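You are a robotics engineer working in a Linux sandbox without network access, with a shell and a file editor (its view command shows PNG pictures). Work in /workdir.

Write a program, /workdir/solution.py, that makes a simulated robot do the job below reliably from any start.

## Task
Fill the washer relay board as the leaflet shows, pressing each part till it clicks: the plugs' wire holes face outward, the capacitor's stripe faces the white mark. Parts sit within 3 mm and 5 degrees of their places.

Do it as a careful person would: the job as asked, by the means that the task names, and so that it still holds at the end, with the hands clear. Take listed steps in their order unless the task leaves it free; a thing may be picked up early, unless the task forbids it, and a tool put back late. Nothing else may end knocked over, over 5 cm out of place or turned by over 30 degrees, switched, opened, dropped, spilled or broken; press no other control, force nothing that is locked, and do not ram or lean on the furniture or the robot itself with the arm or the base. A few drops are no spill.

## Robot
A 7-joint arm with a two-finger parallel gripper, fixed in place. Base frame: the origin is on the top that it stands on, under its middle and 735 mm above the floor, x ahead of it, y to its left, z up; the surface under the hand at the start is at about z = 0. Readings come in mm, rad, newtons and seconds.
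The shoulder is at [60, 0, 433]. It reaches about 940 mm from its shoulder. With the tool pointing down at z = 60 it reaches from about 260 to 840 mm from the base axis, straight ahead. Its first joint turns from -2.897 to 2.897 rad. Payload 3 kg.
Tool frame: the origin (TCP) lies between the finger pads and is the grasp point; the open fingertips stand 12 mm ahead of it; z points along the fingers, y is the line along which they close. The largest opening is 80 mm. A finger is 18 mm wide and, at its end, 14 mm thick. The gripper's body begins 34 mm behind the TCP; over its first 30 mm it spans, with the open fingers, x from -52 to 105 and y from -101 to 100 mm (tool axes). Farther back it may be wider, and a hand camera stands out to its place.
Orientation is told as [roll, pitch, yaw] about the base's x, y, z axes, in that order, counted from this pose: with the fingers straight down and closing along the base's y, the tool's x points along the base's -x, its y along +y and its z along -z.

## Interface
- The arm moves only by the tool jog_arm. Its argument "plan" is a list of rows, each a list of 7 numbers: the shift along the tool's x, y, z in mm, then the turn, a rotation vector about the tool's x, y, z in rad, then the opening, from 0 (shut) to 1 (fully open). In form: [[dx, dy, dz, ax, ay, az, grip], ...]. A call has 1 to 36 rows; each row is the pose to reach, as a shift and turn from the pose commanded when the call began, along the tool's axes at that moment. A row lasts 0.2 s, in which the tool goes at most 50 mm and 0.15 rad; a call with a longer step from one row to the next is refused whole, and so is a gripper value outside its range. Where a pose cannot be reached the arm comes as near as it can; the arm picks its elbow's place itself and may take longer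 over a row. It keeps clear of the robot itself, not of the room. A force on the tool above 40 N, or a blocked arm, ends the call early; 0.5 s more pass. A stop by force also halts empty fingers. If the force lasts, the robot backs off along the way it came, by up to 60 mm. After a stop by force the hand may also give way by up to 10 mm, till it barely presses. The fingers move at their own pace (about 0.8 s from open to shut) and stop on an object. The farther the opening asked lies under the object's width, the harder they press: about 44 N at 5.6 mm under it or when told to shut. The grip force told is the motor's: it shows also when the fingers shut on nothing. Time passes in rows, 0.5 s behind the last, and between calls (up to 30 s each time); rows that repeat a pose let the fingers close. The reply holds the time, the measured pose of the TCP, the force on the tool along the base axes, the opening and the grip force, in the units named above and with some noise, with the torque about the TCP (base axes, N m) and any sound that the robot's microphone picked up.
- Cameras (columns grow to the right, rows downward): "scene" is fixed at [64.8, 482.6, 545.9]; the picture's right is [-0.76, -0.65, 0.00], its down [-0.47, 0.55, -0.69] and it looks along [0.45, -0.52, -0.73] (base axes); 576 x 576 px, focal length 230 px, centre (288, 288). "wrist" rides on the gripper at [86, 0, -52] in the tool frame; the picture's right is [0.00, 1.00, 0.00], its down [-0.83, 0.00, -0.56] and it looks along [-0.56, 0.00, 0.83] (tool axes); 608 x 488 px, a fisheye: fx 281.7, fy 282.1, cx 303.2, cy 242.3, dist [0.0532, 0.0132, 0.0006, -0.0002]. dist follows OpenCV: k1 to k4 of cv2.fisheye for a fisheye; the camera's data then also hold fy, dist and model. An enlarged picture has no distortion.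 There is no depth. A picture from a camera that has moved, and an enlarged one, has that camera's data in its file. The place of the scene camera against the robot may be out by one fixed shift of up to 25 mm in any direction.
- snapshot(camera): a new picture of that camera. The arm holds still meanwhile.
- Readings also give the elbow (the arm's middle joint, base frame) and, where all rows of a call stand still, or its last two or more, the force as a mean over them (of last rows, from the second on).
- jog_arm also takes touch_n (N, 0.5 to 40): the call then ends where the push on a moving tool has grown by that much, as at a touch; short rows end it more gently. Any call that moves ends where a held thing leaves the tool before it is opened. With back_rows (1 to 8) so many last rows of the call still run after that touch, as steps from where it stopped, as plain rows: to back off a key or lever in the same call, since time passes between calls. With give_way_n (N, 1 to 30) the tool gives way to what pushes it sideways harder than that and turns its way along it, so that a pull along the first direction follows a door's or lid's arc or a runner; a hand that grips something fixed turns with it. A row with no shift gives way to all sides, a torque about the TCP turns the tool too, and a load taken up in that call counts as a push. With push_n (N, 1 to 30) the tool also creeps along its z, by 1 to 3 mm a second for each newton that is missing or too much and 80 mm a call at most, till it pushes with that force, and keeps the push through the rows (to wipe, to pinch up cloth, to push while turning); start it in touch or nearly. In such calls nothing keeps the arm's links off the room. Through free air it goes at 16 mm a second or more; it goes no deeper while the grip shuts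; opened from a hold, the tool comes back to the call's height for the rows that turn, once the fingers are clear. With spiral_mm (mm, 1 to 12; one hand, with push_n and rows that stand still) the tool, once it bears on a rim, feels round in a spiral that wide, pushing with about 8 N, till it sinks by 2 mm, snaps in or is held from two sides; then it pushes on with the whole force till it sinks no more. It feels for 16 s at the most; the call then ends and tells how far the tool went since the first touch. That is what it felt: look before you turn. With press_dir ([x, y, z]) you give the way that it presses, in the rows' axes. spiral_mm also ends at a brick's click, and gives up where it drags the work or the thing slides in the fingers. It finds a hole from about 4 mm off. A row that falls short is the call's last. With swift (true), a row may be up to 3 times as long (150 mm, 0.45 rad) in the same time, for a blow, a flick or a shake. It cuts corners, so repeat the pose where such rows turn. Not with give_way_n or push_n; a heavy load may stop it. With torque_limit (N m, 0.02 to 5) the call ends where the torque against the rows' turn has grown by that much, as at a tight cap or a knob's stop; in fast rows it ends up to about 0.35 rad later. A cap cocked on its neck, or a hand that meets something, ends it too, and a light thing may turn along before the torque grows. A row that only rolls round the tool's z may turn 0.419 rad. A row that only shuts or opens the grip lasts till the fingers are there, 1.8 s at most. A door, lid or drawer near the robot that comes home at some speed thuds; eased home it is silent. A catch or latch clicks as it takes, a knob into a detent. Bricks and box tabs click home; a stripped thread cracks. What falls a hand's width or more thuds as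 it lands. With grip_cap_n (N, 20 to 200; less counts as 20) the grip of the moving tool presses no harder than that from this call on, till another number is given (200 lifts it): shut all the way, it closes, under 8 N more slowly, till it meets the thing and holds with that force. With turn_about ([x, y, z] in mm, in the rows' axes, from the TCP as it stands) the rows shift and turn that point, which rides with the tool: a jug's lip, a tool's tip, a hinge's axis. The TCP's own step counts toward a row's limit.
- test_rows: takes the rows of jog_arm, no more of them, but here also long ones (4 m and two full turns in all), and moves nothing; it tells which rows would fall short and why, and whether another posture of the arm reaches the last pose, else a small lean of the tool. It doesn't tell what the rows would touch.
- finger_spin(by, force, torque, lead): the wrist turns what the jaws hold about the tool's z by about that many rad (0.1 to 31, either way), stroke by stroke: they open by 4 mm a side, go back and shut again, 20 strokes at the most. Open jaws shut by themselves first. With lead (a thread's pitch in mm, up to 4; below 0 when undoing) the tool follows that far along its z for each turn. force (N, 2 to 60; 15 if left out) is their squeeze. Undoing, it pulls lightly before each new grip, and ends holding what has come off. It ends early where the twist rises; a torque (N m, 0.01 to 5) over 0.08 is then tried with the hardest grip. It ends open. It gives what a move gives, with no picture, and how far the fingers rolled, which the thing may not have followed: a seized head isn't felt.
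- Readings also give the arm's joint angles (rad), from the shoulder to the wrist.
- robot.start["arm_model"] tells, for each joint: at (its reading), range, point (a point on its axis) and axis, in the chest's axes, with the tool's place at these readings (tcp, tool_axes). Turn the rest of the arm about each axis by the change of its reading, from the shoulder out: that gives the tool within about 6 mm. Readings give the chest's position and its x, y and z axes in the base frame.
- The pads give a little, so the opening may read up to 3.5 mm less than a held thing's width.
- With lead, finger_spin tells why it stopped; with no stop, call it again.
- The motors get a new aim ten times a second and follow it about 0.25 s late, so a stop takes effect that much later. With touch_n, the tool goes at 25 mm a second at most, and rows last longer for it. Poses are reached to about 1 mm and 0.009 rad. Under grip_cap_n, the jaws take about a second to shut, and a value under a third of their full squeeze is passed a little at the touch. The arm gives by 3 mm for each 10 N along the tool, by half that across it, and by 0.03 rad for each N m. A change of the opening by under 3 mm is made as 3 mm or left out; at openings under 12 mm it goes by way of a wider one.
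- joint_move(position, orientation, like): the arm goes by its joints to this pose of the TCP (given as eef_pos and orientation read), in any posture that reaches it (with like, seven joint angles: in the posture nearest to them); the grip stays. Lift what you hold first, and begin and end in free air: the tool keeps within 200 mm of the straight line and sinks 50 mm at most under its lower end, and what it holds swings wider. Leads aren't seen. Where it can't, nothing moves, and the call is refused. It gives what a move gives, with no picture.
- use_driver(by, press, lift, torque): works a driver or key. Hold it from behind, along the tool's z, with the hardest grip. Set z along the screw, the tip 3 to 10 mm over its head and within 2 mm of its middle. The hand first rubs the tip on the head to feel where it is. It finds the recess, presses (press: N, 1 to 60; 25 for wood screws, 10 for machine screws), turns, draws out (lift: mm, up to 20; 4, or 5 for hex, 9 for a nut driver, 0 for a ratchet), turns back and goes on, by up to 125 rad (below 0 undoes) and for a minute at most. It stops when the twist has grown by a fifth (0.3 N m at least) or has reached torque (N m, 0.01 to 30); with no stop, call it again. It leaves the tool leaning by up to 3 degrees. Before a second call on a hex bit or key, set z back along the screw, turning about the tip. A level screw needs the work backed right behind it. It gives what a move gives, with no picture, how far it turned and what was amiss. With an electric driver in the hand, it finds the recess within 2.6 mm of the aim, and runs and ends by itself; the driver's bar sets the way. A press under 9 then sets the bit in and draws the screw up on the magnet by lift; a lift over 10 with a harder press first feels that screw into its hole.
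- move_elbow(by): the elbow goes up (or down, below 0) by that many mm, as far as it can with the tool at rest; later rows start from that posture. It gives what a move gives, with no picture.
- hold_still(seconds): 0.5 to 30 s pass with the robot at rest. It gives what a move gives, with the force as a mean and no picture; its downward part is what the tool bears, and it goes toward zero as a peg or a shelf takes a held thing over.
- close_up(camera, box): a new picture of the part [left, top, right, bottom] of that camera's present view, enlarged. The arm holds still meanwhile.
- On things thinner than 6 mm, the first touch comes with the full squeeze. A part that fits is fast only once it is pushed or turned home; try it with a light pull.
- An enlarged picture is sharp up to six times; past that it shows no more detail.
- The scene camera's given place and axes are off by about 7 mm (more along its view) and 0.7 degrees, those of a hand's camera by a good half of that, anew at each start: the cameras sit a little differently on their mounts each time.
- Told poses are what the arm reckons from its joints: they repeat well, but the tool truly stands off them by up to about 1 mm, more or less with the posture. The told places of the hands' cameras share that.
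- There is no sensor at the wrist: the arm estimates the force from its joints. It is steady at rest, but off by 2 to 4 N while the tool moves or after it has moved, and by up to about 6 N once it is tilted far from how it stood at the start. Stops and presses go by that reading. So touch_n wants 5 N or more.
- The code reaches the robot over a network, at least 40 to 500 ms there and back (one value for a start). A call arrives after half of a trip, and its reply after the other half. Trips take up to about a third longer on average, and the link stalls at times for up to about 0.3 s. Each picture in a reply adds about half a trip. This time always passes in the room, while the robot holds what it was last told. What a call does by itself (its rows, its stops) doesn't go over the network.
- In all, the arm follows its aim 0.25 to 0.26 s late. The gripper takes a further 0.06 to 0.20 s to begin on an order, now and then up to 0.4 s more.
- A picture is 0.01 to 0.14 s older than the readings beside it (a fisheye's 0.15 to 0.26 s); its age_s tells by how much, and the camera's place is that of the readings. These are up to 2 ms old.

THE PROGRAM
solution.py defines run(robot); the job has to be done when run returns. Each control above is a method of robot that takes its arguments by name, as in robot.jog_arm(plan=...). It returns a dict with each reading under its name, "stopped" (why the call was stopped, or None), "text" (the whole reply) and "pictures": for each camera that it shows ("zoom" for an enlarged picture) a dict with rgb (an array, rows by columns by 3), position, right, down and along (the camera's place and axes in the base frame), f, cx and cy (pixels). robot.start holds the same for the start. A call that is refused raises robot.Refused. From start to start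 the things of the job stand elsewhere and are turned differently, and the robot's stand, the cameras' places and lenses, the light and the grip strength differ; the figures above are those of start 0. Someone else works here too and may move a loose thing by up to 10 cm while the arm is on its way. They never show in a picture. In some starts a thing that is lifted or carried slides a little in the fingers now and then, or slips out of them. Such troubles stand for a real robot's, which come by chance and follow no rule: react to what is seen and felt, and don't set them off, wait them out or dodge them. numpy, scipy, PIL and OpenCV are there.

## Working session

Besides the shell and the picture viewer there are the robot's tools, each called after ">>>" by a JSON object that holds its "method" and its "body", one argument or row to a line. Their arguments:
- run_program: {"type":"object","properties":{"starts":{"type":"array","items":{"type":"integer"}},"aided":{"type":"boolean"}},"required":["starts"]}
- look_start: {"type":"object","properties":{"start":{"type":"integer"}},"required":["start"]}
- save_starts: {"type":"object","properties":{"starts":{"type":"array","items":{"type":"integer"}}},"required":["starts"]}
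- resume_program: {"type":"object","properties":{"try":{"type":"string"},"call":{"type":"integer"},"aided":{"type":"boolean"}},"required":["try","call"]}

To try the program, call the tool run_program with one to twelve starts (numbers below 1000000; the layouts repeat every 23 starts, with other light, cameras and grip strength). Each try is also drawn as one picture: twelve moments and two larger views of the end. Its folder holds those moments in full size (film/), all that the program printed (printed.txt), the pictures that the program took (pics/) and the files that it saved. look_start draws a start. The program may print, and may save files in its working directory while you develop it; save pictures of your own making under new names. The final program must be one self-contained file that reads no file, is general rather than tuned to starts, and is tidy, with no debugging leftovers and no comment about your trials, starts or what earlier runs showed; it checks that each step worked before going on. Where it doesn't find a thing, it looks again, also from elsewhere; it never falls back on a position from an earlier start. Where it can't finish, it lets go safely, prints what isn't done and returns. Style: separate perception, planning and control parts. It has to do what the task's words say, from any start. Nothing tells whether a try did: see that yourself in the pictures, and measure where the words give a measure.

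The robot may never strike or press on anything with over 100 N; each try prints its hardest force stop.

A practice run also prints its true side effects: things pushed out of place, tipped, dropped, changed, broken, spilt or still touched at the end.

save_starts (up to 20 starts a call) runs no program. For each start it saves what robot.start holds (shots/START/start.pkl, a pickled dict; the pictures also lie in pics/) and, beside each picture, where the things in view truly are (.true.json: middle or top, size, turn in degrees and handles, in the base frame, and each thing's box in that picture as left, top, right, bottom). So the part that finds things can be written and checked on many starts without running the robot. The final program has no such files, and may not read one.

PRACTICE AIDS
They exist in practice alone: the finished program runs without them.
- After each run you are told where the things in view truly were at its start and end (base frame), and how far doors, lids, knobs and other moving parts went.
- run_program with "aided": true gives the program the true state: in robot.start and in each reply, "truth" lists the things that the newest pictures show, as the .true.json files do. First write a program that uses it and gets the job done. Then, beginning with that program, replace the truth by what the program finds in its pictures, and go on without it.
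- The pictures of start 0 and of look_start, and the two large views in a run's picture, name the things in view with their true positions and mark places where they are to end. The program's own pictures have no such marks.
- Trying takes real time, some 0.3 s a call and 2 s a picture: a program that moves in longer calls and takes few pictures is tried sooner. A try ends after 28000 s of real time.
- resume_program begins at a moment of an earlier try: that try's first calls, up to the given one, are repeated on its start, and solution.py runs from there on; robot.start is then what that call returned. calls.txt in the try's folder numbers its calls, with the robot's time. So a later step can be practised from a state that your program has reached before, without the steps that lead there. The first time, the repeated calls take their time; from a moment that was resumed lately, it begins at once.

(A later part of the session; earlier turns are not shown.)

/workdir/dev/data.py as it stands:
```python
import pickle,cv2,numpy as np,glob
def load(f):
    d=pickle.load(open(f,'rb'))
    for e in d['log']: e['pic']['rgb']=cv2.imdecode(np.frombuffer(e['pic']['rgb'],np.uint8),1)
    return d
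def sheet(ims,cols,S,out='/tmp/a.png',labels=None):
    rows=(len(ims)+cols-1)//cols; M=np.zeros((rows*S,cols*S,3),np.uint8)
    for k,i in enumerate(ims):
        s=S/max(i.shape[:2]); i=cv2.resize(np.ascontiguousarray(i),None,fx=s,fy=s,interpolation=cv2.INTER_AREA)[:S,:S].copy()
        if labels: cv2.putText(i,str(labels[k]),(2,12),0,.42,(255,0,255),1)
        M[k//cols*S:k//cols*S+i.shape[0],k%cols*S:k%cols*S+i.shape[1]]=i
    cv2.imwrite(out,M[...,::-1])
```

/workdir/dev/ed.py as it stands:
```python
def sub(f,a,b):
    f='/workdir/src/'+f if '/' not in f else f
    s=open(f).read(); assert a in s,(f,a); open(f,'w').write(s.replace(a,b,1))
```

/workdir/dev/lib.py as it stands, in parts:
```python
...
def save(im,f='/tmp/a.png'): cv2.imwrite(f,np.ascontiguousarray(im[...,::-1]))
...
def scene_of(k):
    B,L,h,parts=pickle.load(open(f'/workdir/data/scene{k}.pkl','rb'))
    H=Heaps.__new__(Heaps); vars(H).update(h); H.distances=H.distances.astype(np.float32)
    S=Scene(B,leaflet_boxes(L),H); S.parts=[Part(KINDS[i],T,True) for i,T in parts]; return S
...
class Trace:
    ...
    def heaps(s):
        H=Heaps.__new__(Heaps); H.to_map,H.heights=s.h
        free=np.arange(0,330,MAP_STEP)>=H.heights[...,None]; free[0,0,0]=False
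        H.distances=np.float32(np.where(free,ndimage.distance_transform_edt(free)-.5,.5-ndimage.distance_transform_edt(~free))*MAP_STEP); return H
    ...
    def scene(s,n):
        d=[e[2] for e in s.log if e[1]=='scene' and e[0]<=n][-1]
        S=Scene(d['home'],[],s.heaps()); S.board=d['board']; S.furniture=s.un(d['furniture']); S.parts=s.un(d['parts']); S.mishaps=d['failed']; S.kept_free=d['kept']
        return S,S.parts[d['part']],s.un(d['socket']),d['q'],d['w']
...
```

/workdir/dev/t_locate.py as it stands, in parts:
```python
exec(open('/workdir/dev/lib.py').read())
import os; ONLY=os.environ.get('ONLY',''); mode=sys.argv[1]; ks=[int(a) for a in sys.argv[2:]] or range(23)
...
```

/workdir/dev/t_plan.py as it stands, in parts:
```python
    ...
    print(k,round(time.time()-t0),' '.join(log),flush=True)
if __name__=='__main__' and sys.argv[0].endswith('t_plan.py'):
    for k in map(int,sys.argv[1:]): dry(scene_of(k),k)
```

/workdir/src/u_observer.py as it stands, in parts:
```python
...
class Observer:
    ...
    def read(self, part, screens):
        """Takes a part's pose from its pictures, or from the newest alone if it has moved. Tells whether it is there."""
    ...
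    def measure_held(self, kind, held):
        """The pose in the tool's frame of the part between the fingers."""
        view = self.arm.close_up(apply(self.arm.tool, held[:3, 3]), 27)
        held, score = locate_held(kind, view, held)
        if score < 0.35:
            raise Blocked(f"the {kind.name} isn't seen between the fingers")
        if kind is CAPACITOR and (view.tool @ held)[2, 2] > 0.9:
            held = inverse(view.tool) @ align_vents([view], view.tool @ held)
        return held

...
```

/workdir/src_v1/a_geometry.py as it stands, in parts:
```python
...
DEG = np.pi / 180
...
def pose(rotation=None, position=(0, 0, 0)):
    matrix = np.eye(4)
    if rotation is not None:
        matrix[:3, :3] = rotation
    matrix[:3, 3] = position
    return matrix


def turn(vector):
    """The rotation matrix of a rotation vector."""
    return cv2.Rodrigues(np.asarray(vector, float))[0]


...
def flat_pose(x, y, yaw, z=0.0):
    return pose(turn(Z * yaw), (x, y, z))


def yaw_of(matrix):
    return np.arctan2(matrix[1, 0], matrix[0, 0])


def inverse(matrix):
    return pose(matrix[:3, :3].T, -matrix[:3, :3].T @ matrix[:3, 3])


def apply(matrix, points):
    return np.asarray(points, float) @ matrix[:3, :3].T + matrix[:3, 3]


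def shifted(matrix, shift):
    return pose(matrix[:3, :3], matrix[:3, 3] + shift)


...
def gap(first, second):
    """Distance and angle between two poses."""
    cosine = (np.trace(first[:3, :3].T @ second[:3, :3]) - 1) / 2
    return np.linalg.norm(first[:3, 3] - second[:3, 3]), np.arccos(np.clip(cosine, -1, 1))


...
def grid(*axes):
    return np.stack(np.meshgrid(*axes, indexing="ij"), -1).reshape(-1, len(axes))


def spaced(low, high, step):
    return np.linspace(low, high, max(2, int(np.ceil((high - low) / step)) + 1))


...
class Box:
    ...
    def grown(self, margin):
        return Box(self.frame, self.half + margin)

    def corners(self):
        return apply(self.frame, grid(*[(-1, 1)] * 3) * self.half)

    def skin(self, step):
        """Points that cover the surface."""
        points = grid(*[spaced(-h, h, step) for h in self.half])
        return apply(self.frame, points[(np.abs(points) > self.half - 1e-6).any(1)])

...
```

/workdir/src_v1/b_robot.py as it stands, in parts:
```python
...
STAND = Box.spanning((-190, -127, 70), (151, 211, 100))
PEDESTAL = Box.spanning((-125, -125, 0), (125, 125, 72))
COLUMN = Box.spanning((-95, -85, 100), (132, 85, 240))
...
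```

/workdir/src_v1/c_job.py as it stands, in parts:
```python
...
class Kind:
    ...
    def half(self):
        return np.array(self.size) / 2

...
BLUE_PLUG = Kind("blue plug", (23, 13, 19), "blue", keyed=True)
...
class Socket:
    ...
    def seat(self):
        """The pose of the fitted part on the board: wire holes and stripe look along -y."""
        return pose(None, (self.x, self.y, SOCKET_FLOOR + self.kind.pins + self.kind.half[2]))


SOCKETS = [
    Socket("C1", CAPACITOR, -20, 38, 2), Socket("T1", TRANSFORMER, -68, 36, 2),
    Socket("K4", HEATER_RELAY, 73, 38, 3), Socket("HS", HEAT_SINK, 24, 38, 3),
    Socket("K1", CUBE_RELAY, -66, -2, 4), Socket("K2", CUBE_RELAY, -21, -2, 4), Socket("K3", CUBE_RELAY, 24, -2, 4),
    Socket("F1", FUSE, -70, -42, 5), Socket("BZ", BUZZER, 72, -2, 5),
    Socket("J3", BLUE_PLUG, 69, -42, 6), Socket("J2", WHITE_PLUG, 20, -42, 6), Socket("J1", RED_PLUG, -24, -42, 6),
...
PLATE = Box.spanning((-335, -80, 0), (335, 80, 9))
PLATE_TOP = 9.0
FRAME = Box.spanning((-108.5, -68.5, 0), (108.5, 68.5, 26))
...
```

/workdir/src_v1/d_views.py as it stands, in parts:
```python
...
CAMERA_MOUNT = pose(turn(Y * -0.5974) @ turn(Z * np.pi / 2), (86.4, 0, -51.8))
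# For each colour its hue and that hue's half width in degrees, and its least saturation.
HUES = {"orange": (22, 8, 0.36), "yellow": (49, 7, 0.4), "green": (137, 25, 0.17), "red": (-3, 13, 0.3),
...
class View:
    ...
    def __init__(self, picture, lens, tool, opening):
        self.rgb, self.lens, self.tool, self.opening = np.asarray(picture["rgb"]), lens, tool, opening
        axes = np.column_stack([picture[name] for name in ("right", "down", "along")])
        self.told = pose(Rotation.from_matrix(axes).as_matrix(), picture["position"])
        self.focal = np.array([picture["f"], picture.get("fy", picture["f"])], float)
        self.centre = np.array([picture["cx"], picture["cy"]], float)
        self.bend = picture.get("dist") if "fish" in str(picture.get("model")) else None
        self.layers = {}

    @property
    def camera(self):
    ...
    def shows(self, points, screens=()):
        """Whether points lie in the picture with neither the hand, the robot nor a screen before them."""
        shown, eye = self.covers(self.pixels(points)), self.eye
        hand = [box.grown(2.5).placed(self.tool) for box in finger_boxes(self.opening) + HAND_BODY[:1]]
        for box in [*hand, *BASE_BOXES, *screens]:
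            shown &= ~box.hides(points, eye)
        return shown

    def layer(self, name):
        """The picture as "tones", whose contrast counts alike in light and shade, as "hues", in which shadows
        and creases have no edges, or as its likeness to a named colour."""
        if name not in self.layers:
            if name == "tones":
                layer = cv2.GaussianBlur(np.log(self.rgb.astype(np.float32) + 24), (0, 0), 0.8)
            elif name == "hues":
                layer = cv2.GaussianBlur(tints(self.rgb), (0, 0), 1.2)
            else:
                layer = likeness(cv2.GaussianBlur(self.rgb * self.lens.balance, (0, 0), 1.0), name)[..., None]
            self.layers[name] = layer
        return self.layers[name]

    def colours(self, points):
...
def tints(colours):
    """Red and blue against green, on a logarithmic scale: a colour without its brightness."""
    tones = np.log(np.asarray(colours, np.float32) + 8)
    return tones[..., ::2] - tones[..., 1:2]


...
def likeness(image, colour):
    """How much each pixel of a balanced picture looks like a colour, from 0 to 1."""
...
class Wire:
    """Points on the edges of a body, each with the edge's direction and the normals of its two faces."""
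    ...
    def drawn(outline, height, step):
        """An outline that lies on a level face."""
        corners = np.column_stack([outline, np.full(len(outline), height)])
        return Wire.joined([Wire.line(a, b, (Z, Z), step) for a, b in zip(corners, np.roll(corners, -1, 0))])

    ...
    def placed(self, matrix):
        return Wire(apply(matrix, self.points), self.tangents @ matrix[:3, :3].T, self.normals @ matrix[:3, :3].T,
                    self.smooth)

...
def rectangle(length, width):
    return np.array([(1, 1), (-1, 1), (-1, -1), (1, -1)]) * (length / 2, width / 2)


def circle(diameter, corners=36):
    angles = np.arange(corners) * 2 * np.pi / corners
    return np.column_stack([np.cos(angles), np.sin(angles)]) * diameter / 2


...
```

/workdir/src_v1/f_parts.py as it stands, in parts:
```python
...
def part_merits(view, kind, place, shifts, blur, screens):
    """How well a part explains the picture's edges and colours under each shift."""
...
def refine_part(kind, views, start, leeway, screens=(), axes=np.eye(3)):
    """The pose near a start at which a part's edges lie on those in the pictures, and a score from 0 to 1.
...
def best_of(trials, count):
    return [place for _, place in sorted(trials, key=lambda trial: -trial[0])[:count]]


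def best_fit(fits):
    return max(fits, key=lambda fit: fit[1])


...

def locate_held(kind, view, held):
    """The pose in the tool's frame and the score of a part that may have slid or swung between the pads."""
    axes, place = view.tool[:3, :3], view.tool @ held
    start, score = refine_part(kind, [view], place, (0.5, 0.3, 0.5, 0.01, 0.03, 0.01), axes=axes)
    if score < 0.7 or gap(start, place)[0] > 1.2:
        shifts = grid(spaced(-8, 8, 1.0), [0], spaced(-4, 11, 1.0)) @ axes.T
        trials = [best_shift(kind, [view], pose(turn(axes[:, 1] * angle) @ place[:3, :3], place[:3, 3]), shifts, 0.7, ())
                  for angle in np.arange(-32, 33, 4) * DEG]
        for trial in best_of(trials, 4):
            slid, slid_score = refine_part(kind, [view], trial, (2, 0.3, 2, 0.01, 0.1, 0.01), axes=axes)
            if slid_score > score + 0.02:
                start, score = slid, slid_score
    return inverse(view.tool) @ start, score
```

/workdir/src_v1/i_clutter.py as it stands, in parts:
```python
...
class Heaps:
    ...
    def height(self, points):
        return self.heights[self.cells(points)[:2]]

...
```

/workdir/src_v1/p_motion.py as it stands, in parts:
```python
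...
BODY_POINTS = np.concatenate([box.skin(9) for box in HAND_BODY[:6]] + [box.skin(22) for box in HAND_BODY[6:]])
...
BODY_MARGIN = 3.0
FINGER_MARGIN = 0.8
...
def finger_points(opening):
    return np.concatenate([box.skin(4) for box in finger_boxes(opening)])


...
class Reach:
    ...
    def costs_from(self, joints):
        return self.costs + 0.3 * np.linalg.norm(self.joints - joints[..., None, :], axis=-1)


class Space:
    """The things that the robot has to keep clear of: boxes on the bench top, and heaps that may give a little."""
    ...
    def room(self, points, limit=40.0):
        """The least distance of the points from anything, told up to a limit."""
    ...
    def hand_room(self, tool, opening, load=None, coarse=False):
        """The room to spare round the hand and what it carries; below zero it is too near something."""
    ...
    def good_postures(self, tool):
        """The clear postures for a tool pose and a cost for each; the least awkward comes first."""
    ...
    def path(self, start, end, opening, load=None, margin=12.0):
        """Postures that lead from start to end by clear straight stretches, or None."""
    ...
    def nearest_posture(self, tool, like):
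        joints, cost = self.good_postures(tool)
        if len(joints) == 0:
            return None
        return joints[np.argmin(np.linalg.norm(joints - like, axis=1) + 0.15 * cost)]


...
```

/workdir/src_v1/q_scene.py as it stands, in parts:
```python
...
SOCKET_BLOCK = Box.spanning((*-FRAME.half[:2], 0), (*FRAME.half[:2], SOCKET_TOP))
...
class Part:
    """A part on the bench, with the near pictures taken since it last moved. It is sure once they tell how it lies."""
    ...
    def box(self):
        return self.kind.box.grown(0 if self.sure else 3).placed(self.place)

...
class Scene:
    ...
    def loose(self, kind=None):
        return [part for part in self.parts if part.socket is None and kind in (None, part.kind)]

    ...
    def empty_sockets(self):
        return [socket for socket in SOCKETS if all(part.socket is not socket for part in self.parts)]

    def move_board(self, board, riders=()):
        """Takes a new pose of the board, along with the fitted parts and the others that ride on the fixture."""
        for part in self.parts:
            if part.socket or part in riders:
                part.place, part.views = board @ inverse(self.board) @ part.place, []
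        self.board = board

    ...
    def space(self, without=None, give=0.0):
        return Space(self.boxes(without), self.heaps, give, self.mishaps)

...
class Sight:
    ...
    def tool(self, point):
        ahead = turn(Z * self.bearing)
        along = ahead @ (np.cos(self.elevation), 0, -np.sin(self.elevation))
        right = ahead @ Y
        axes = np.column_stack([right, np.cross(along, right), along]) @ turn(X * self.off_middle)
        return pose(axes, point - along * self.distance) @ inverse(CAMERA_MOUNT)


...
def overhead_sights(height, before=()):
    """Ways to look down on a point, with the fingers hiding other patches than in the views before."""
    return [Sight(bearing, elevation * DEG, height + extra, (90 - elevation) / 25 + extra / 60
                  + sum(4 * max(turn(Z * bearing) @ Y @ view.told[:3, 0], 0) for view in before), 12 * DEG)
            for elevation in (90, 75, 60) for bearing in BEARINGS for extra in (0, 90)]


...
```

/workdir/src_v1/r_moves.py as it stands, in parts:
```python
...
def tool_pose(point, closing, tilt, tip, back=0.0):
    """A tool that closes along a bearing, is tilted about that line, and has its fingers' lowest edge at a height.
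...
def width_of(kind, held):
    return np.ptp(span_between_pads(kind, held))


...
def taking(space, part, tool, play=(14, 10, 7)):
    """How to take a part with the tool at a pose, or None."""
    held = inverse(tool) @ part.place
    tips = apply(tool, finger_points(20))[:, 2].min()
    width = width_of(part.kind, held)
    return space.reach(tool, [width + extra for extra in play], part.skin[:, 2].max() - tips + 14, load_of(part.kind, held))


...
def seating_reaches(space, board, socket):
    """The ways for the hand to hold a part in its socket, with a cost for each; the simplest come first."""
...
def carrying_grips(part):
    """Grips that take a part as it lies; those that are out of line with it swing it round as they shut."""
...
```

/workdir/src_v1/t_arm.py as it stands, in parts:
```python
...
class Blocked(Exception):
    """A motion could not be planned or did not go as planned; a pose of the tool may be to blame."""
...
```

```bash
cd /workdir && export OMP_NUM_THREADS=1 OPENBLAS_NUM_THREADS=1 && python3 - <<'E'
exec(open('dev/ed.py').read())
s=open('src/f_parts.py').read()
i=s.index('def locate_held')
s=s[:i]+'''def locate_held(kind, view, held):
    """The pose in the tool's frame and the score of a part that may have slid or swung between the pads.

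    The less a pose differs from the one before, the likelier it is; a slide is likeliest downwards.
    """
    axes, place = view.tool[:3, :3], view.tool @ held

    def doubt(shifts, angle):
        return 0.012 * np.abs(shifts[..., 2]) + 0.03 * np.linalg.norm(shifts[..., :2], axis=-1) + 0.3 * abs(angle)

    def refined(start, leeway):
        found, score = refine_part(kind, [view], start, leeway, axes=axes)
        return found, score - doubt(found[:3, 3] - place[:3, 3], gap(found, place)[1])

    fits = [refined(place, (0.5, 0.3, 0.5, 0.01, 0.03, 0.01))]
    if fits[0][1] < 0.75:
        shifts, trials = grid(spaced(-7, 7, 1.0), [0], spaced(-4, 12, 1.0)) @ axes.T, []
        for angle in np.arange(-30, 31, 5) * DEG:
            swung = pose(turn(axes[:, 1] * angle) @ place[:3, :3], place[:3, 3])
            merits = part_merits(view, kind, swung, shifts, 0.7, ()) - 1.3 * doubt(shifts, angle)
            trials.append((merits.max(), shifted(swung, shifts[merits.argmax()])))
        fits += [refined(trial, (0.7, 0.3, 0.7, 0.01, 0.05, 0.01)) for trial in best_of(trials, 4)]
    found, score = best_fit(fits)
    return inverse(view.tool) @ found, score
'''
open('src/f_parts.py','w').write(s)
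sub('u_observer.py','''        held, score = locate_held(kind, view, held)
        if score < 0.35:
            raise Blocked(f"the {kind.name} isn't seen between the fingers")
''','''        view.opening = width_of(kind, held) + 2 * HAND_BLUR + 0.4
        held, _ = locate_held(kind, view, held)
''')
sub('d_views.py','hand = [box.grown(2.5)','hand = [box.grown(HAND_BLUR)')
sub('d_views.py','''# For each colour''','''HAND_BLUR = 2.5
# For each colour''')
sub('d_views.py','''        self.layers = {}

''','''
''')
sub('d_views.py','''    def layer(self, name):''','''    @functools.lru_cache(maxsize=16)
    def layer(self, name):''')
sub('d_views.py','''        if name not in self.layers:
            if name == "tones":
                layer = cv2.GaussianBlur(np.log(self.rgb.astype(np.float32) + 24), (0, 0), 0.8)
            elif name == "hues":
                layer = cv2.GaussianBlur(tints(self.rgb), (0, 0), 1.2)
            else:
                layer = likeness(cv2.GaussianBlur(self.rgb * self.lens.balance, (0, 0), 1.0), name)[..., None]
            self.layers[name] = layer
        return self.layers[name]
''','''        if name == "tones":
            return cv2.GaussianBlur(np.log(self.rgb.astype(np.float32) + 24), (0, 0), 0.8)
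        if name == "hues":
            return cv2.GaussianBlur(tints(self.rgb), (0, 0), 1.2)
        return likeness(cv2.GaussianBlur(self.rgb * self.lens.balance, (0, 0), 1.0), name)[..., None]
''')
sub('q_scene.py','for view in before), 12 * DEG)','for view in before), -4 * DEG)')
E
cat > /tmp/m1.py <<'E'
exec(open('/workdir/dev/lib.py').read())
def topmap(S,boards=(),sc=0.55,pts=()):
    W,Hh=int(1300*sc),int(760*sc); im=np.full((Hh,W,3),235,np.uint8)
    toh=inverse(S.home)
    def px(P): 
        q=apply(toh,P); return np.round(np.stack([(q[...,0]+650)*sc,(420-q[...,1])*sc],-1)).astype(np.int32)
    ys,xs=np.mgrid[:Hh,:W]; P=apply(S.home,np.stack([xs/sc-650,420-ys/sc,0*xs],-1))
    h=S.heaps.height(P); im[h>0]=np.stack([255-h,200-h,60+0*h],-1)[h>0].clip(0,255)
    def poly(b,c,t=1): cv2.polylines(im,[cv2.convexHull(px(b.corners()))],True,c,t)
    for b in S.furniture[:2]: poly(b,(0,0,0))
    poly(STAND,(90,90,90),2); poly(PEDESTAL,(90,90,90)); poly(COLUMN,(150,150,150))
    poly(PLATE.placed(S.home),(0,0,255)); poly(FRAME.placed(S.home),(0,0,255))
    for B in boards: poly(PLATE.placed(B),(0,160,0)); poly(FRAME.placed(B),(0,160,0))
    for p in S.parts: poly(p.box,(255,0,0))
    for p in pts: cv2.circle(im,tuple(map(int,px(p))),3,(255,0,255),-1)
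    return im
if __name__=='__main__' and len(sys.argv)>1 and 'm1' in sys.argv[0]:
    ims=[]
    for k in map(int,sys.argv[1:]):
        im=topmap(scene_of(k)); cv2.putText(im,str(k),(5,20),0,.7,(0,0,0),2); ims.append(im)
    save(np.vstack([np.hstack(ims[i:i+2]) for i in range(0,len(ims),2)]))
E
cp /tmp/m1.py dev/m1.py; python3 dev/m1.py 0 3 1 6 21 2
```

```text
(no output)
```

View /tmp/a.png

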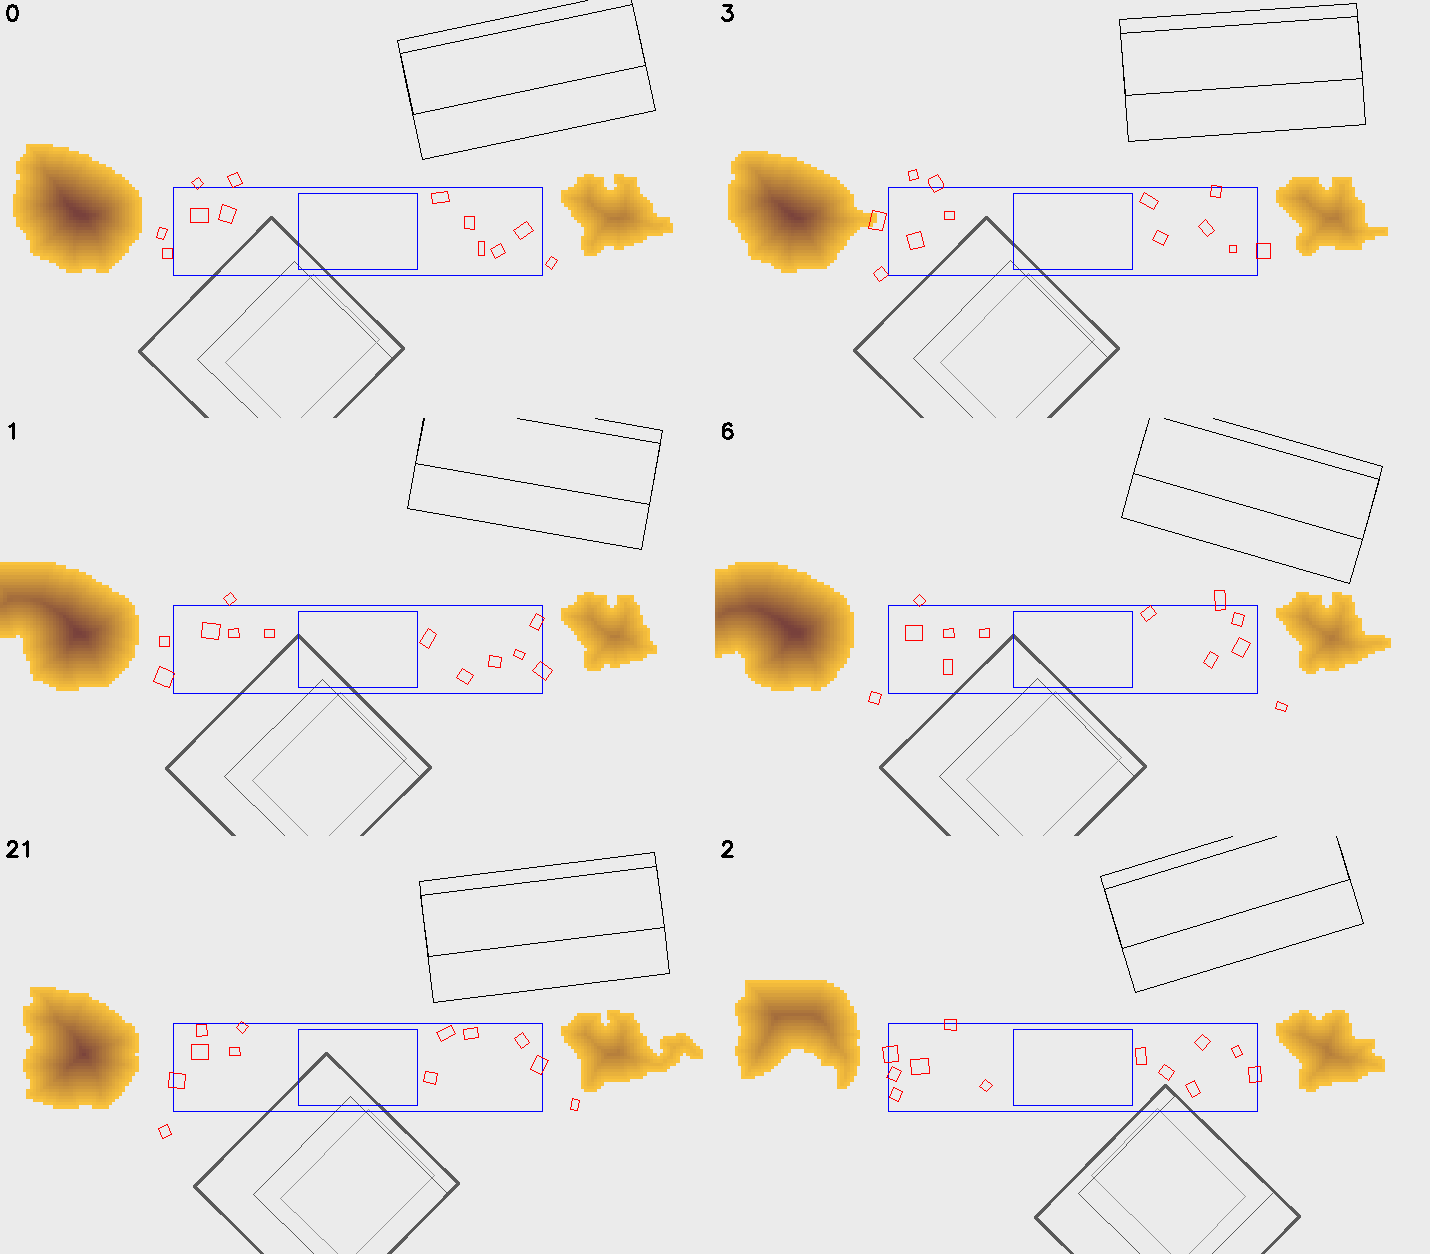

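```bash
cd /workdir && export OMP_NUM_THREADS=1 OPENBLAS_NUM_THREADS=1 && cat > /tmp/f1.py <<'E'
exec(open('/workdir/dev/lib.py').read())
def worst(B):
    w=0;nm=''
    for i,s in list(enumerate(SOCKETS))[::-1]:
        sp=Space([PLATE.placed(B),SOCKET_BLOCK.placed(B)]+[o.kind.box.placed(B@o.seat) for o in SOCKETS[:i]])
        r=next(seating_reaches(sp,B,s),None)
        if r is None: return s.name+'  '
        t=abs(np.degrees(np.arcsin(r[1].tool[2,0])))
        if t>=w: w=t
    return f'{w:3.0f} '
y=float(sys.argv[1])
xs=range(220,341,15)
print('y',y,'x:',*[f'{x:4d}' for x in xs])
for yaw in map(float,sys.argv[2:]):
    t=time.time()
    print(f'{yaw:9.0f}',*[worst(flat_pose(x,y,yaw*DEG)) for x in xs],round(time.time()-t),flush=True)
E
(python3 /tmp/f1.py 130 -45 -55 -65 -75 -85 -95 > /tmp/o1 &  python3 /tmp/f1.py -32 -135 -125 -115 > /tmp/o2; wait; cat /tmp/o1 /tmp/o2); python3 dev/m1.py 20 22 12 10 18 19; cat shots/0/pics/000_scene.true.json | python3 -c "
import json,sys
d=json.load(sys.stdin)
for t in (d['things'] if isinstance(d,dict) else d): print(t.get('name'),t.get('centre') or t.get('top'),t.get('size'),t.get('yaw'))" | head -30
```

```text
y 130.0 x:  220  235  250  265  280  295  310  325  340
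      -45 J1   J1   J1   J1   F1   F1    38   22    0  2
      -55 J1   J1   J1   J1    30   12    0    0    0  2
      -65 J1   J1   F1    22   12    0    0    0    0  2
      -75 J1   F1    12   12    0    0    0    0    0  2
      -85 J1    30   12    0    0    0    0    0    0  2
      -95 J2    30   22    0    0    0    0    0    0  2
y -32.0 x:  220  235  250  265  280  295  310  325  340
     -135 J1   J1   J2   J2   J3   J3    38   12    0  2
     -125 J1   J1   J2   J3    38   22   12    0    0  2
     -115 J1   J2   J3    22   12    0    0    0    0  2
small transformer [62.0, 306.0, 22.0] [32.0, 27.0, 26.0] -45.0
can capacitor [393.0, 18.0, 18.0] [18.0, 18.0, 30.0] 61.0
heat sink [98.0, 272.0, 17.0] [28.0, 16.0, 26.0] -152.0
heater relay [457.0, -131.0, 16.0] [28.0, 13.0, 22.0] -10.0
cube relay [153.0, 306.0, 8.0] [19.0, 15.0, 21.0] 158.0
cube relay [-10.0, 332.0, 11.0] [19.0, 15.0, 21.0] -154.0
cube relay [398.0, -125.0, 17.0] [19.0, 15.0, 21.0] 77.0
round buzzer [101.0, 350.0, 8.0] [16.0, 16.0, 16.0] -19.0
fuse carrier [380.0, -100.0, 18.0] [25.0, 11.0, 18.0] 45.0
red terminal plug [451.0, -208.0, 7.0] [13.0, 13.0, 19.0] -64.0
white terminal plug [-29.0, 298.0, 7.0] [18.0, 13.0, 19.0] -137.0
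blue terminal plug [398.0, -52.0, 16.0] [23.0, 13.0, 19.0] -136.0
relay board leaflet [655.0, 54.0, 133.0] [420.0, 193.0, 265.0] -33.0
yellow towel [598.0, -232.0, 24.0] None None
washer relay board [244.0, 81.0, 22.0] [200.0, 120.0, 10.0] -45.0
relay fixture plate [244.0, 81.0, 13.0] [670.0, 160.0, 26.0] -45.0
```

View /tmp/a.png

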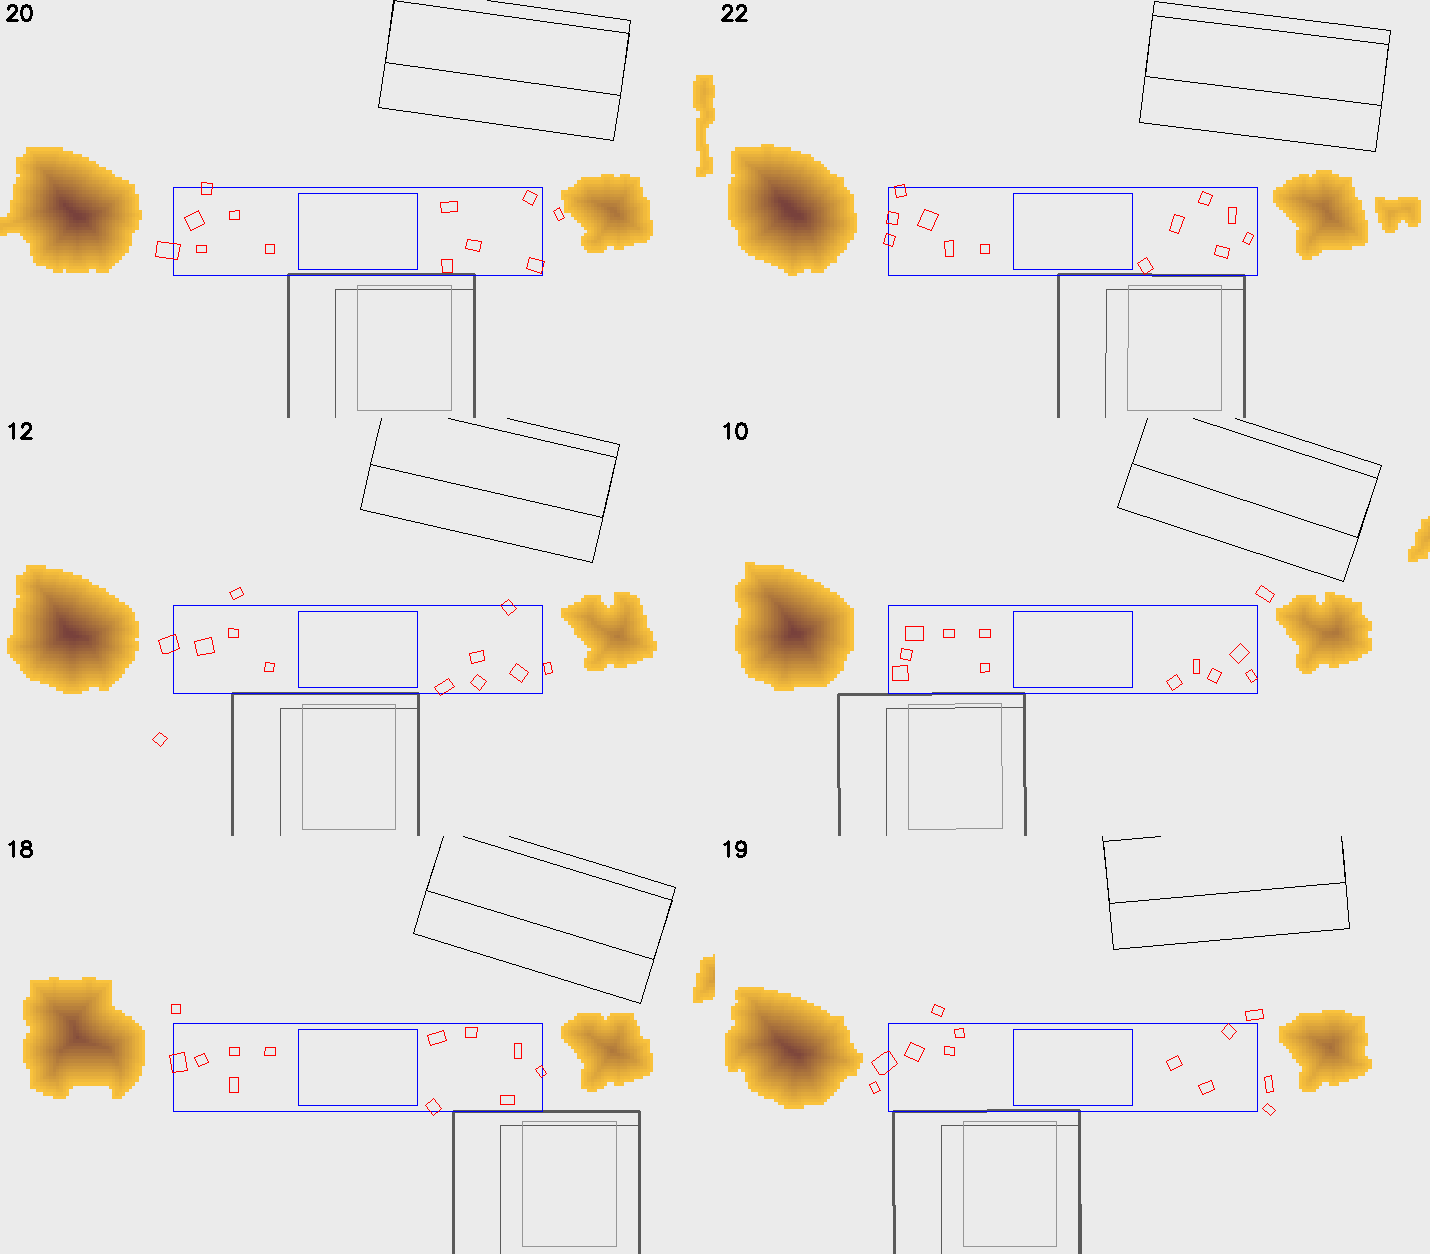

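```bash
cd /workdir && export OMP_NUM_THREADS=1 OPENBLAS_NUM_THREADS=1 && cat > /tmp/f2.py <<'E'
exec(open('/workdir/dev/lib.py').read())
from collections import Counter
for k in (20,22):
    S=scene_of(k); p=S.loose(BLUE_PLUG)[0]; print(k,p.middle,p.place[:3,:3].round(2),p.lean)
    S.parts=[p]
    sp=S.space(p,14); c=Counter(); best=[]
    for cost,tool,tilt in carrying_grips(p):
        held=inverse(tool)@p.place; w=width_of(p.kind,held)+7
        fr=sp.room(apply(tool,finger_points(round(w))))-FINGER_MARGIN; br=sp.room(apply(tool,BODY_POINTS))-BODY_MARGIN
        best.append((min(fr,br),fr,br,cost,np.degrees(tilt),np.degrees(np.arctan2(tool[1,1],tool[0,1])),tool[2,3],len(sp.good_postures(tool)[0]) if min(fr,br)>-6 else -1, taking(sp,p,tool) is not None))
    best.sort(reverse=True)
    print(np.array(best[:10]).round(1))
E
python3 /tmp/f2.py
```

```text
20 [167.04  -77.65   15.944] [[-1.   -0.   -0.04]
 [-0.04  0.    1.  ]
 [-0.    1.   -0.  ]] 0.0003156784012566198
[[-16.    7.6 -16.    2.5 -27.  -88.   32.2  -1.    0. ]
 [-16.    5.7 -16.    2.8 -27.  -84.   32.2  -1.    0. ]
 [-16.    5.6 -16.    3.1 -27.  -96.   32.2  -1.    0. ]
 [-16.    1.8 -16.    5.   40.   48.   26.6  -1.    0. ]
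 [-16.   -0.  -16.    5.5  40.   48.   28.4  -1.    0. ]
 [-16.3  -4.  -16.3   6.2  40.   48.   32.4  -1.    0. ]
 [-17.    3.6 -17.    2.9  40.   84.   28.4  -1.    0. ]
 [-17.    1.8 -17.    2.4  40.   84.   26.6  -1.    0. ]
 [-17.1   7.6 -17.1   3.6  40.   84.   32.4  -1.    0. ]
 [-17.6   3.7 -17.6   4.5  40.   72.   32.4  -1.    0. ]]
22 [168.017  53.27   15.183] [[-0.84  0.01 -0.54]
 [-0.54  0.03  0.84]
 [ 0.03  1.   -0.02]] 0.030979157368980176
[[-17.5  -7.1 -17.5   4.3  40.   96.   28.1  -1.    0. ]
 [-17.5  -9.3 -17.5   3.6  40.   96.   25.4  -1.    0. ]
 [-17.5 -10.5 -17.5   5.2  40.   84.   28.1  -1.    0. ]
 [-17.5 -10.5 -17.5   4.5  40.   84.   25.4  -1.    0. ]
 [-18.6 -10.4 -18.6   5.3  40.   72.   28.1  -1.    0. ]
 [-18.6  -4.2 -18.6   3.4  40.  108.   28.1  -1.    0. ]
 [-18.6  -6.7 -18.6   2.8  40.  108.   25.4  -1.    0. ]
 [-18.6 -11.2 -18.6   4.5  40.   72.   25.4  -1.    0. ]
 [-20.3  -8.4 -20.3   3.6 -27.  -84.   27.9  -1.    0. ]
 [-20.3 -10.4 -20.3   4.4 -27.  -96.   27.9  -1.    0. ]]
```

```bash
cd /workdir && export OMP_NUM_THREADS=1 OPENBLAS_NUM_THREADS=1 && cat > src/s_slides.py <<'E'


# ======================================================================================
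# Planning: sliding the fixture where the robot's stand is in the hand's way
# ======================================================================================

FRICTION_RADIUS = 170.0
SLIDE_STEP, LONGEST_SLIDE, LONGEST_PUSH, PUSH_GAP = 10.0, 400.0, 130.0, 7.0
PLATE_EDGE = Wire.drawn(rectangle(*2 * PLATE.half[:2]), PLATE_TOP / 2, 14).points
STAND_SHADOW = STAND.grown((0, 0, 100))
PEDESTAL_RADIUS = 136.0


@dataclass
class Stroke:
    """A way to push the plate: a point of its edge, the inward normal there and the force's way, in the board's axes."""
    contact: np.ndarray
    inward: np.ndarray
    force: np.ndarray

    def course(self, board):
        """The poses through which the board goes, one for each step that the point of contact makes."""
        spin = np.cross(self.contact, self.force) / FRICTION_RADIUS ** 2
        share = SLIDE_STEP / np.linalg.norm(self.force + np.cross(spin, self.contact))
        step = pose(turn(spin * share), turn(spin * share / 2) @ self.force * share)
        return list(itertools.accumulate([step] * int(LONGEST_SLIDE / SLIDE_STEP), np.matmul, initial=board))

    def tools(self):
        """Poses on the board at which the shut fingertips touch the edge; the simplest come first."""
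        for tilt, closing in itertools.product(np.array([0, 14, -14, 28, -26]) * DEG, np.array([0, 4, 2, 6, 1, 3, 5, 7]) * 45 * DEG):
            tool = tool_pose(np.zeros(3), closing, tilt, 3.2)
            tips = apply(tool, finger_points(0))
            tips = tips[tips[:, 2] < PLATE_TOP + 2]
            ahead = tips @ self.inward
            yield shifted(tool, (self.contact - tips[ahead > ahead.max() - 1].mean(0)) * (1, 1, 0))


STROKES = [Stroke(side * (axis * (axis @ PLATE.half) + across * place), -side * axis, turn(Z * slant * DEG) @ (-side * axis))
           for axis, across, places in ((Y, X, np.arange(-315, 316, 35)), (X, Y, (-58, 0, 58)))
           for side in (-1, 1) for place in places for slant in (0, -17, 17)]


@dataclass
class Push:
    """A stroke as far as some poses of the board, and how the hand comes to it."""
    stroke: Stroke
    boards: list
    tool: np.ndarray
    reach: Reach


def apart(first, second):
    """How far the fixture has to slide, on average, from one pose to another."""
    distance, angle = gap(first, second)
    return np.hypot(distance, FRICTION_RADIUS * angle)


def plate_rooms(scene, board):
    """The room to spare between the plate and the heaps, the furniture and the robot's pedestal."""
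    edge = apply(board, PLATE_EDGE)
    return np.array([scene.heaps.distance(edge).min(), min(box.distance(edge).min() for box in scene.furniture) - 12,
                     np.linalg.norm(edge[:, :2], axis=1).min() - PEDESTAL_RADIUS])


def free_course(scene, stroke):
    """A stroke's course as far as the plate meets nothing."""
    least = np.minimum(np.minimum(plate_rooms(scene, scene.board), plate_rooms(scene, scene.home)) - (7, 1, 1), 0)
    return list(itertools.takewhile(lambda board: (plate_rooms(scene, board) >= least).all(), stroke.course(scene.board)))


def pushing(scene, stroke, boards):
    """How the hand can push the board through some poses, or None."""
    riders, best = scene.riders(), None
    for give in (0, 25):
        space = scene.space(give=give)
        fixed = Space([box.grown(6) for box in scene.furniture + [part.box for part in scene.loose() if part not in riders]],
                      scene.heaps, give)
        for rank, tool in enumerate(stroke.tools()):
            if best and rank % 8 == 0 and best.reach.costs.min() < 1.5:
                break
            reach = space.reach(boards[0] @ shifted(tool, -stroke.inward * PUSH_GAP), [0], 36, upright=True)
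            if not reach or best and reach.costs.min() > best.reach.costs.min() - 0.3:
                continue
            joints = reach.joints[reach.costs.argmin()]
            for board in boards[::-3][::-1]:
                after = fixed.nearest_posture(board @ tool, joints) if fixed.hand_room(board @ tool, 0) > 0 else None
                if after is None or np.abs(after - joints).max() > 0.45:
                    break
                joints = after
            else:
                best = Push(stroke, boards, tool, reach)
        if best:
            break
    return best


def swept_parts(scene, boards, within):
    """The parts on the bench that the plate comes near on its way through some poses."""
    riders = scene.riders()
    return [part for part in scene.loose() if part not in riders
            and min(PLATE.placed(board).distance(part.skin[::3]).min() for board in boards) < within]


def seating_costs(scene, board):
    """For each empty socket, how awkward it is to fill when its turn comes; the nearest to the stand come first."""
    fixture = [box.placed(board) for box in (PLATE, SOCKET_BLOCK)] + scene.furniture
    for socket in sorted(scene.empty_sockets(), key=lambda socket: STAND_SHADOW.distance((board @ socket.seat)[:3, 3])):
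        fitted = [other.kind.box.placed(board @ other.seat) for other in SOCKETS[:SOCKETS.index(socket)]]
        yield next(seating_reaches(Space(fixture + fitted, scene.heaps, 35), board, socket), [np.inf])[0]


def cramped(scene, point):
    """How near a point is to the stand or the furniture, from 0 up."""
    return (max(62 - STAND_SHADOW.distance(point), 0) / 30
            + max(75 - min(box.distance(point) for box in scene.furniture), 0) / 50)


def plan_room(scene, stuck=None):
    """The course of the fixture to where all empty sockets can be filled and a stuck part can be taken; or None."""
    riders, options = scene.riders(), []
    middles = apply(inverse(scene.board), np.reshape([part.middle for part in riders], (-1, 3)))
    weights = [6 if part is stuck else 0.4 for part in riders]
    sockets = np.array([socket.seat[:3, 3] for socket in scene.empty_sockets()])
    for stroke in STROKES:
        boards = free_course(scene, stroke)
        for count in range(3, len(boards) + 1):
            board = boards[count - 1]
            freed = stuck is None or (cramped(scene, apply(board, middles[riders.index(stuck)]))
                                      < max(cramped(scene, stuck.middle) - 0.4, 0.01))
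            if freed and STAND_SHADOW.distance(apply(board, sockets)).min() > 34:
                cost = (count * SLIDE_STEP / 130 + max(16 - plate_rooms(scene, board)[1], 0) / 16
                        + 0.6 * (1 - stroke.force @ stroke.inward > 1e-6)
                        + sum(weight * cramped(scene, point) for weight, point in zip(weights, apply(board, middles))))
                options.append((cost, stroke, boards[:count]))
    best, least, longest = None, np.inf, {}
    for cost, stroke, boards in sorted(options, key=lambda option: option[0]):
        if cost >= least:
            break
        if id(stroke) not in longest:
            longest[id(stroke)] = np.inf if pushing(scene, stroke, boards[:2]) else 0
        if len(boards) >= longest[id(stroke)]:
            continue
        for seating in seating_costs(scene, boards[-1]):
            cost += 0.25 * max(seating - 1, 0)
            if cost >= least:
                break
        else:
            if pushing(scene, stroke, boards):
                best, least = boards, cost
            else:
                longest[id(stroke)] = len(boards)
    return best


def plan_push(scene, target, joints):
    """The next push towards a pose of the fixture and the way to it, or None if no push brings it much nearer."""
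    options = []
    for stroke in STROKES:
        boards = free_course(scene, stroke)
        left = [apart(board, target) + 0.02 * SLIDE_STEP * index for index, board in enumerate(boards)]
        if min(left) < min(left[0] - 4, 0.85 * left[0]):
            slanted = 1 - stroke.force @ stroke.inward > 1e-6
            options.append((min(left) + 3 * slanted, stroke, boards[:min(np.argmin(left), int(LONGEST_PUSH / SLIDE_STEP)) + 1]))
    for _, stroke, boards in sorted(options, key=lambda option: option[0]):
        push = pushing(scene, stroke, boards)
        way = push and scene.space(give=25).path(joints, push.reach.joints[push.reach.costs_from(joints).argmin()], 0)
        if way:
            return push, way
    return None
E
cat > dev/t_slide.py <<'E'
exec(open('/workdir/dev/m1.py').read().split("if __name__=='__main__' and len")[0])
def rel(S,B): E=inverse(S.home)@B; return f'({E[0,3]:.0f},{E[1,3]:.0f},{np.degrees(yaw_of(E)):.0f})'
def bring(S,T,rho,trail,pts):
    global FRICTION_RADIUS
    q=np.array([0,-.2,0,2.3,0,1.0,-.3])
    for i in range(10):
        if apart(S.board,T)<7: break
        t=time.time(); r=plan_push(S,T,q)
        if not r: print('  none',round(time.time()-t)); break
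        p,way=r; q=way[-1]; FRICTION_RADIUS=rho; B=p.stroke.course(S.board)[len(p.boards)-1]; FRICTION_RADIUS=170.
        pts.append(p.reach.tool[:3,3]); S.move_board(B,S.riders()); trail.append(B)
        print('  push',p.stroke.contact[:2],p.stroke.force[:2].round(2),len(p.boards)*10-10,f'tilt {np.degrees(np.arcsin(p.reach.tool[2,0])):.0f} cost {p.reach.costs.min():.1f}',rel(S,B),f'left {apart(B,T):.0f} rooms',plate_rooms(S,B).round(),round(time.time()-t),flush=True)
ims=[]
rho=float(sys.argv[1])
for k in map(int,sys.argv[2:]):
    S=scene_of(k); t=time.time(); stuck=S.loose(BLUE_PLUG)[0] if k in(20,22) else None
    c=plan_room(S,stuck); print(k,c and rel(S,c[-1]),c and len(c),round(time.time()-t),c and np.round(list(seating_costs(S,c[-1])),1),flush=True)
    trail=[];pts=[]
    if c:
        for p in swept_parts(S,c,0): S.parts.remove(p)
        bring(S,c[-1],rho,trail,pts); print('  ',np.round(list(seating_costs(S,S.board)),1))
    im=topmap(S,trail[-1:],pts=pts); cv2.putText(im,str(k),(5,20),0,.7,(0,0,0),2); save(im,f'/tmp/sl{k}.png')
    S.parts=[Part(s.kind,S.board@s.seat,True,s) for s in SOCKETS]; print('  back'); bring(S,S.home,rho,trail,pts)
E
(timeout 560 python3 dev/t_slide.py 200 0 21 20 1 > /tmp/o1 2>&1 & timeout 560 python3 dev/t_slide.py 200 2 22 6 3 > /tmp/o2 2>&1; wait; cat /tmp/o1 /tmp/o2)
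```

```text
0 (69,8,-21) 18 5 [0.4 0.2 0.2 0.  0.2 0.  0.  0.  0.6 0.  0.  0. ]
  push [-335.   58.] [0.96 0.29] 130 tilt 0 cost 0.2 (65,11,-15) left 21 rooms [ 5. 37. 63.] 1
  push [315.  80.] [ 0. -1.] 40 tilt 0 cost 0.3 (62,0,-20) left 12 rooms [10. 50. 61.] 1
  push [-315.  -80.] [0.29 0.96] 20 tilt -14 cost 0.2 (65,5,-22) left 5 rooms [10. 44. 71.] 2
   [0.4 0.2 0.2 0.  0.2 0.  0.  0.  0.6 0.  0.  0. ]
  back
  push [335.  58.] [-0.96  0.29] 130 tilt 0 cost 0.3 (10,40,-8) left 47 rooms [16. 13. 69.] 1
  push [-70.  80.] [ 0. -1.] 50 tilt 0 cost 0.2 (5,-4,-3) left 12 rooms [28. 49. 18.] 1
  push [315. -80.] [0. 1.] 20 tilt 0 cost 0.2 (6,2,-1) left 6 rooms [28. 38. 18.] 0
21 (24,66,-40) 28 5 [1.4 1.4 2.5 0.4 0.  0.  0.  0.6 0.  0.  0.  0. ]
  push [-280.  -80.] [0. 1.] 130 tilt 0 cost 0.8 (6,43,-17) left 72 rooms [41. 20. 50.] 1
  push [-315.  -80.] [0. 1.] 130 tilt 0 cost 0.2 (22,76,-34) left 19 rooms [64.  9. 57.] 0
  push [315.  80.] [ 0. -1.] 40 tilt 0 cost 0.2 (16,66,-39) left 8 rooms [96. 25. 32.] 1
  push [-335.  -58.] [0.96 0.29] 10 tilt 0 cost 0.3 (24,63,-40) left 3 rooms [89. 23. 34.] 1
   [1.4 1.4 2.5 0.4 0.  0.  0.  0.6 0.  0.  0.  0. ]
  back
  push [-280.   80.] [ 0. -1.] 130 tilt 0 cost 1.1 (2,26,-22) left 71 rooms [63. 45. 27.] 0
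  push [-315.   80.] [ 0. -1.] 130 tilt 0 cost 0.2 (-7,-9,-6) left 20 rooms [43. 49.  4.] 0
  push [315. -80.] [0. 1.] 40 tilt 0 cost 0.2 (-6,2,-1) left 7 rooms [39. 26. 16.] 1
20 (-2,18,10) 8 3 [1.6 2.5 1.4 0.2 0.  0.  0.  0.6 0.  0.  0.  0. ]
  push [280. -80.] [0. 1.] 70 tilt 0 cost 0.3 (-2,23,9) left 6 rooms [35. 20. 47.] 1
   [1.6 1.4 1.4 0.2 0.  0.  0.  0.6 0.  0.  0.  0. ]
  back
  push [210.  80.] [ 0. -1.] 60 tilt 0 cost 0.2 (1,-5,1) left 5 rooms [34. 91. 10.] 0
1 (94,4,-29) 24 5 [0.4 0.2 0.2 0.2 0.  0.  0.  0.  0.6 0.  0.  0. ]
  push [-335.   58.] [0.96 0.29] 130 tilt 0 cost 0.2 (65,11,-15) left 52 rooms [  7. 152.  51.] 1
  push [-315.  -80.] [0.29 0.96] 90 tilt 0 cost 0.2 (82,34,-26) left 33 rooms [  5. 112.  87.] 0
  push [35. 80.] [ 0.29 -0.96] 30 tilt 0 cost 0.2 (77,7,-28) left 17 rooms [ 43. 134.  61.] 1
  push [-335.  -58.] [0.96 0.29] 20 tilt 0 cost 0.2 (95,3,-29) left 2 rooms [ 41. 127.  67.] 1
   [0.4 0.2 0.2 0.2 0.  0.  0.  0.  0.6 0.  0.  0. ]
  back
  push [335.  58.] [-1.  0.] 130 tilt 0 cost 0.2 (-4,49,-20) left 77 rooms [ 57. 135.  68.] 0
  push [-245.   80.] [ 0.29 -0.96] 130 tilt 0 cost 0.2 (1,-9,-3) left 12 rooms [ 28. 143.   9.] 1
  push [210. -80.] [0. 1.] 20 tilt 0 cost 0.2 (2,1,0) left 2 rooms [ 34. 119.  16.] 0
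2 (-1,11,7) 6 4 [2.5 0.6 0.2 0.2 0.  0.  0.4 0.  0.  0.  0.  0. ]
  push [315. -80.] [0. 1.] 50 tilt -14 cost 0.2 (-1,14,6) left 3 rooms [39. 17. 46.] 0
   [2.5 0.6 0.2 0.2 0.  0.  0.4 0.  0.  0.  0.  0. ]
  back
  push [210.  80.] [ 0. -1.] 40 tilt -14 cost 0.4 (0,-5,1) left 5 rooms [34. 47. 11.] 0
22 (6,67,-9) 9 1 [0.2 0.2 0.2 0.4 0.6 0.  0.  0.  0.  0.  0.  0. ]
  push [-70. -80.] [0. 1.] 80 tilt -26 cost 0.2 (4,71,-7) left 8 rooms [22. 49. 61.] 1
  push [210.  80.] [ 0. -1.] 10 tilt 0 cost 0.2 (4,66,-8) left 3 rooms [22. 57. 51.] 1
   [0.2 0.2 0.2 0.4 0.6 0.  0.  0.  0.  0.  0.  0. ]
  back
  push [-70.  80.] [ 0. -1.] 80 tilt 0 cost 0.2 (-2,-4,-1) left 7 rooms [28. 93.  6.] 0
6 (94,4,-29) 24 6 [0.4 0.2 0.2 0.2 0.  0.  0.  0.  0.6 0.  0.  0. ]
  push [-335.   58.] [0.96 0.29] 130 tilt 0 cost 0.2 (65,11,-15) left 52 rooms [  7. 125.  50.] 1
  push [-315.  -80.] [0.29 0.96] 90 tilt 0 cost 0.2 (82,34,-26) left 33 rooms [ 5. 95. 86.] 0
  push [35. 80.] [ 0.29 -0.96] 30 tilt 0 cost 0.2 (77,7,-28) left 17 rooms [ 41. 118.  60.] 1
  push [-335.  -58.] [0.96 0.29] 20 tilt 0 cost 0.2 (95,3,-29) left 2 rooms [ 38. 110.  66.] 1
   [0.4 0.2 0.2 0.2 0.  0.  0.  0.  0.6 0.  0.  0. ]
  back
  push [335.  58.] [-1.  0.] 130 tilt 0 cost 0.2 (-4,49,-20) left 77 rooms [ 60. 118.  67.] 0
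  push [-245.   80.] [ 0.29 -0.96] 130 tilt 0 cost 0.2 (1,-9,-3) left 12 rooms [30. 97.  9.] 1
  push [210. -80.] [0. 1.] 20 tilt 0 cost 0.2 (2,1,0) left 2 rooms [34. 73. 15.] 0
3 None None 6 None
  back
```

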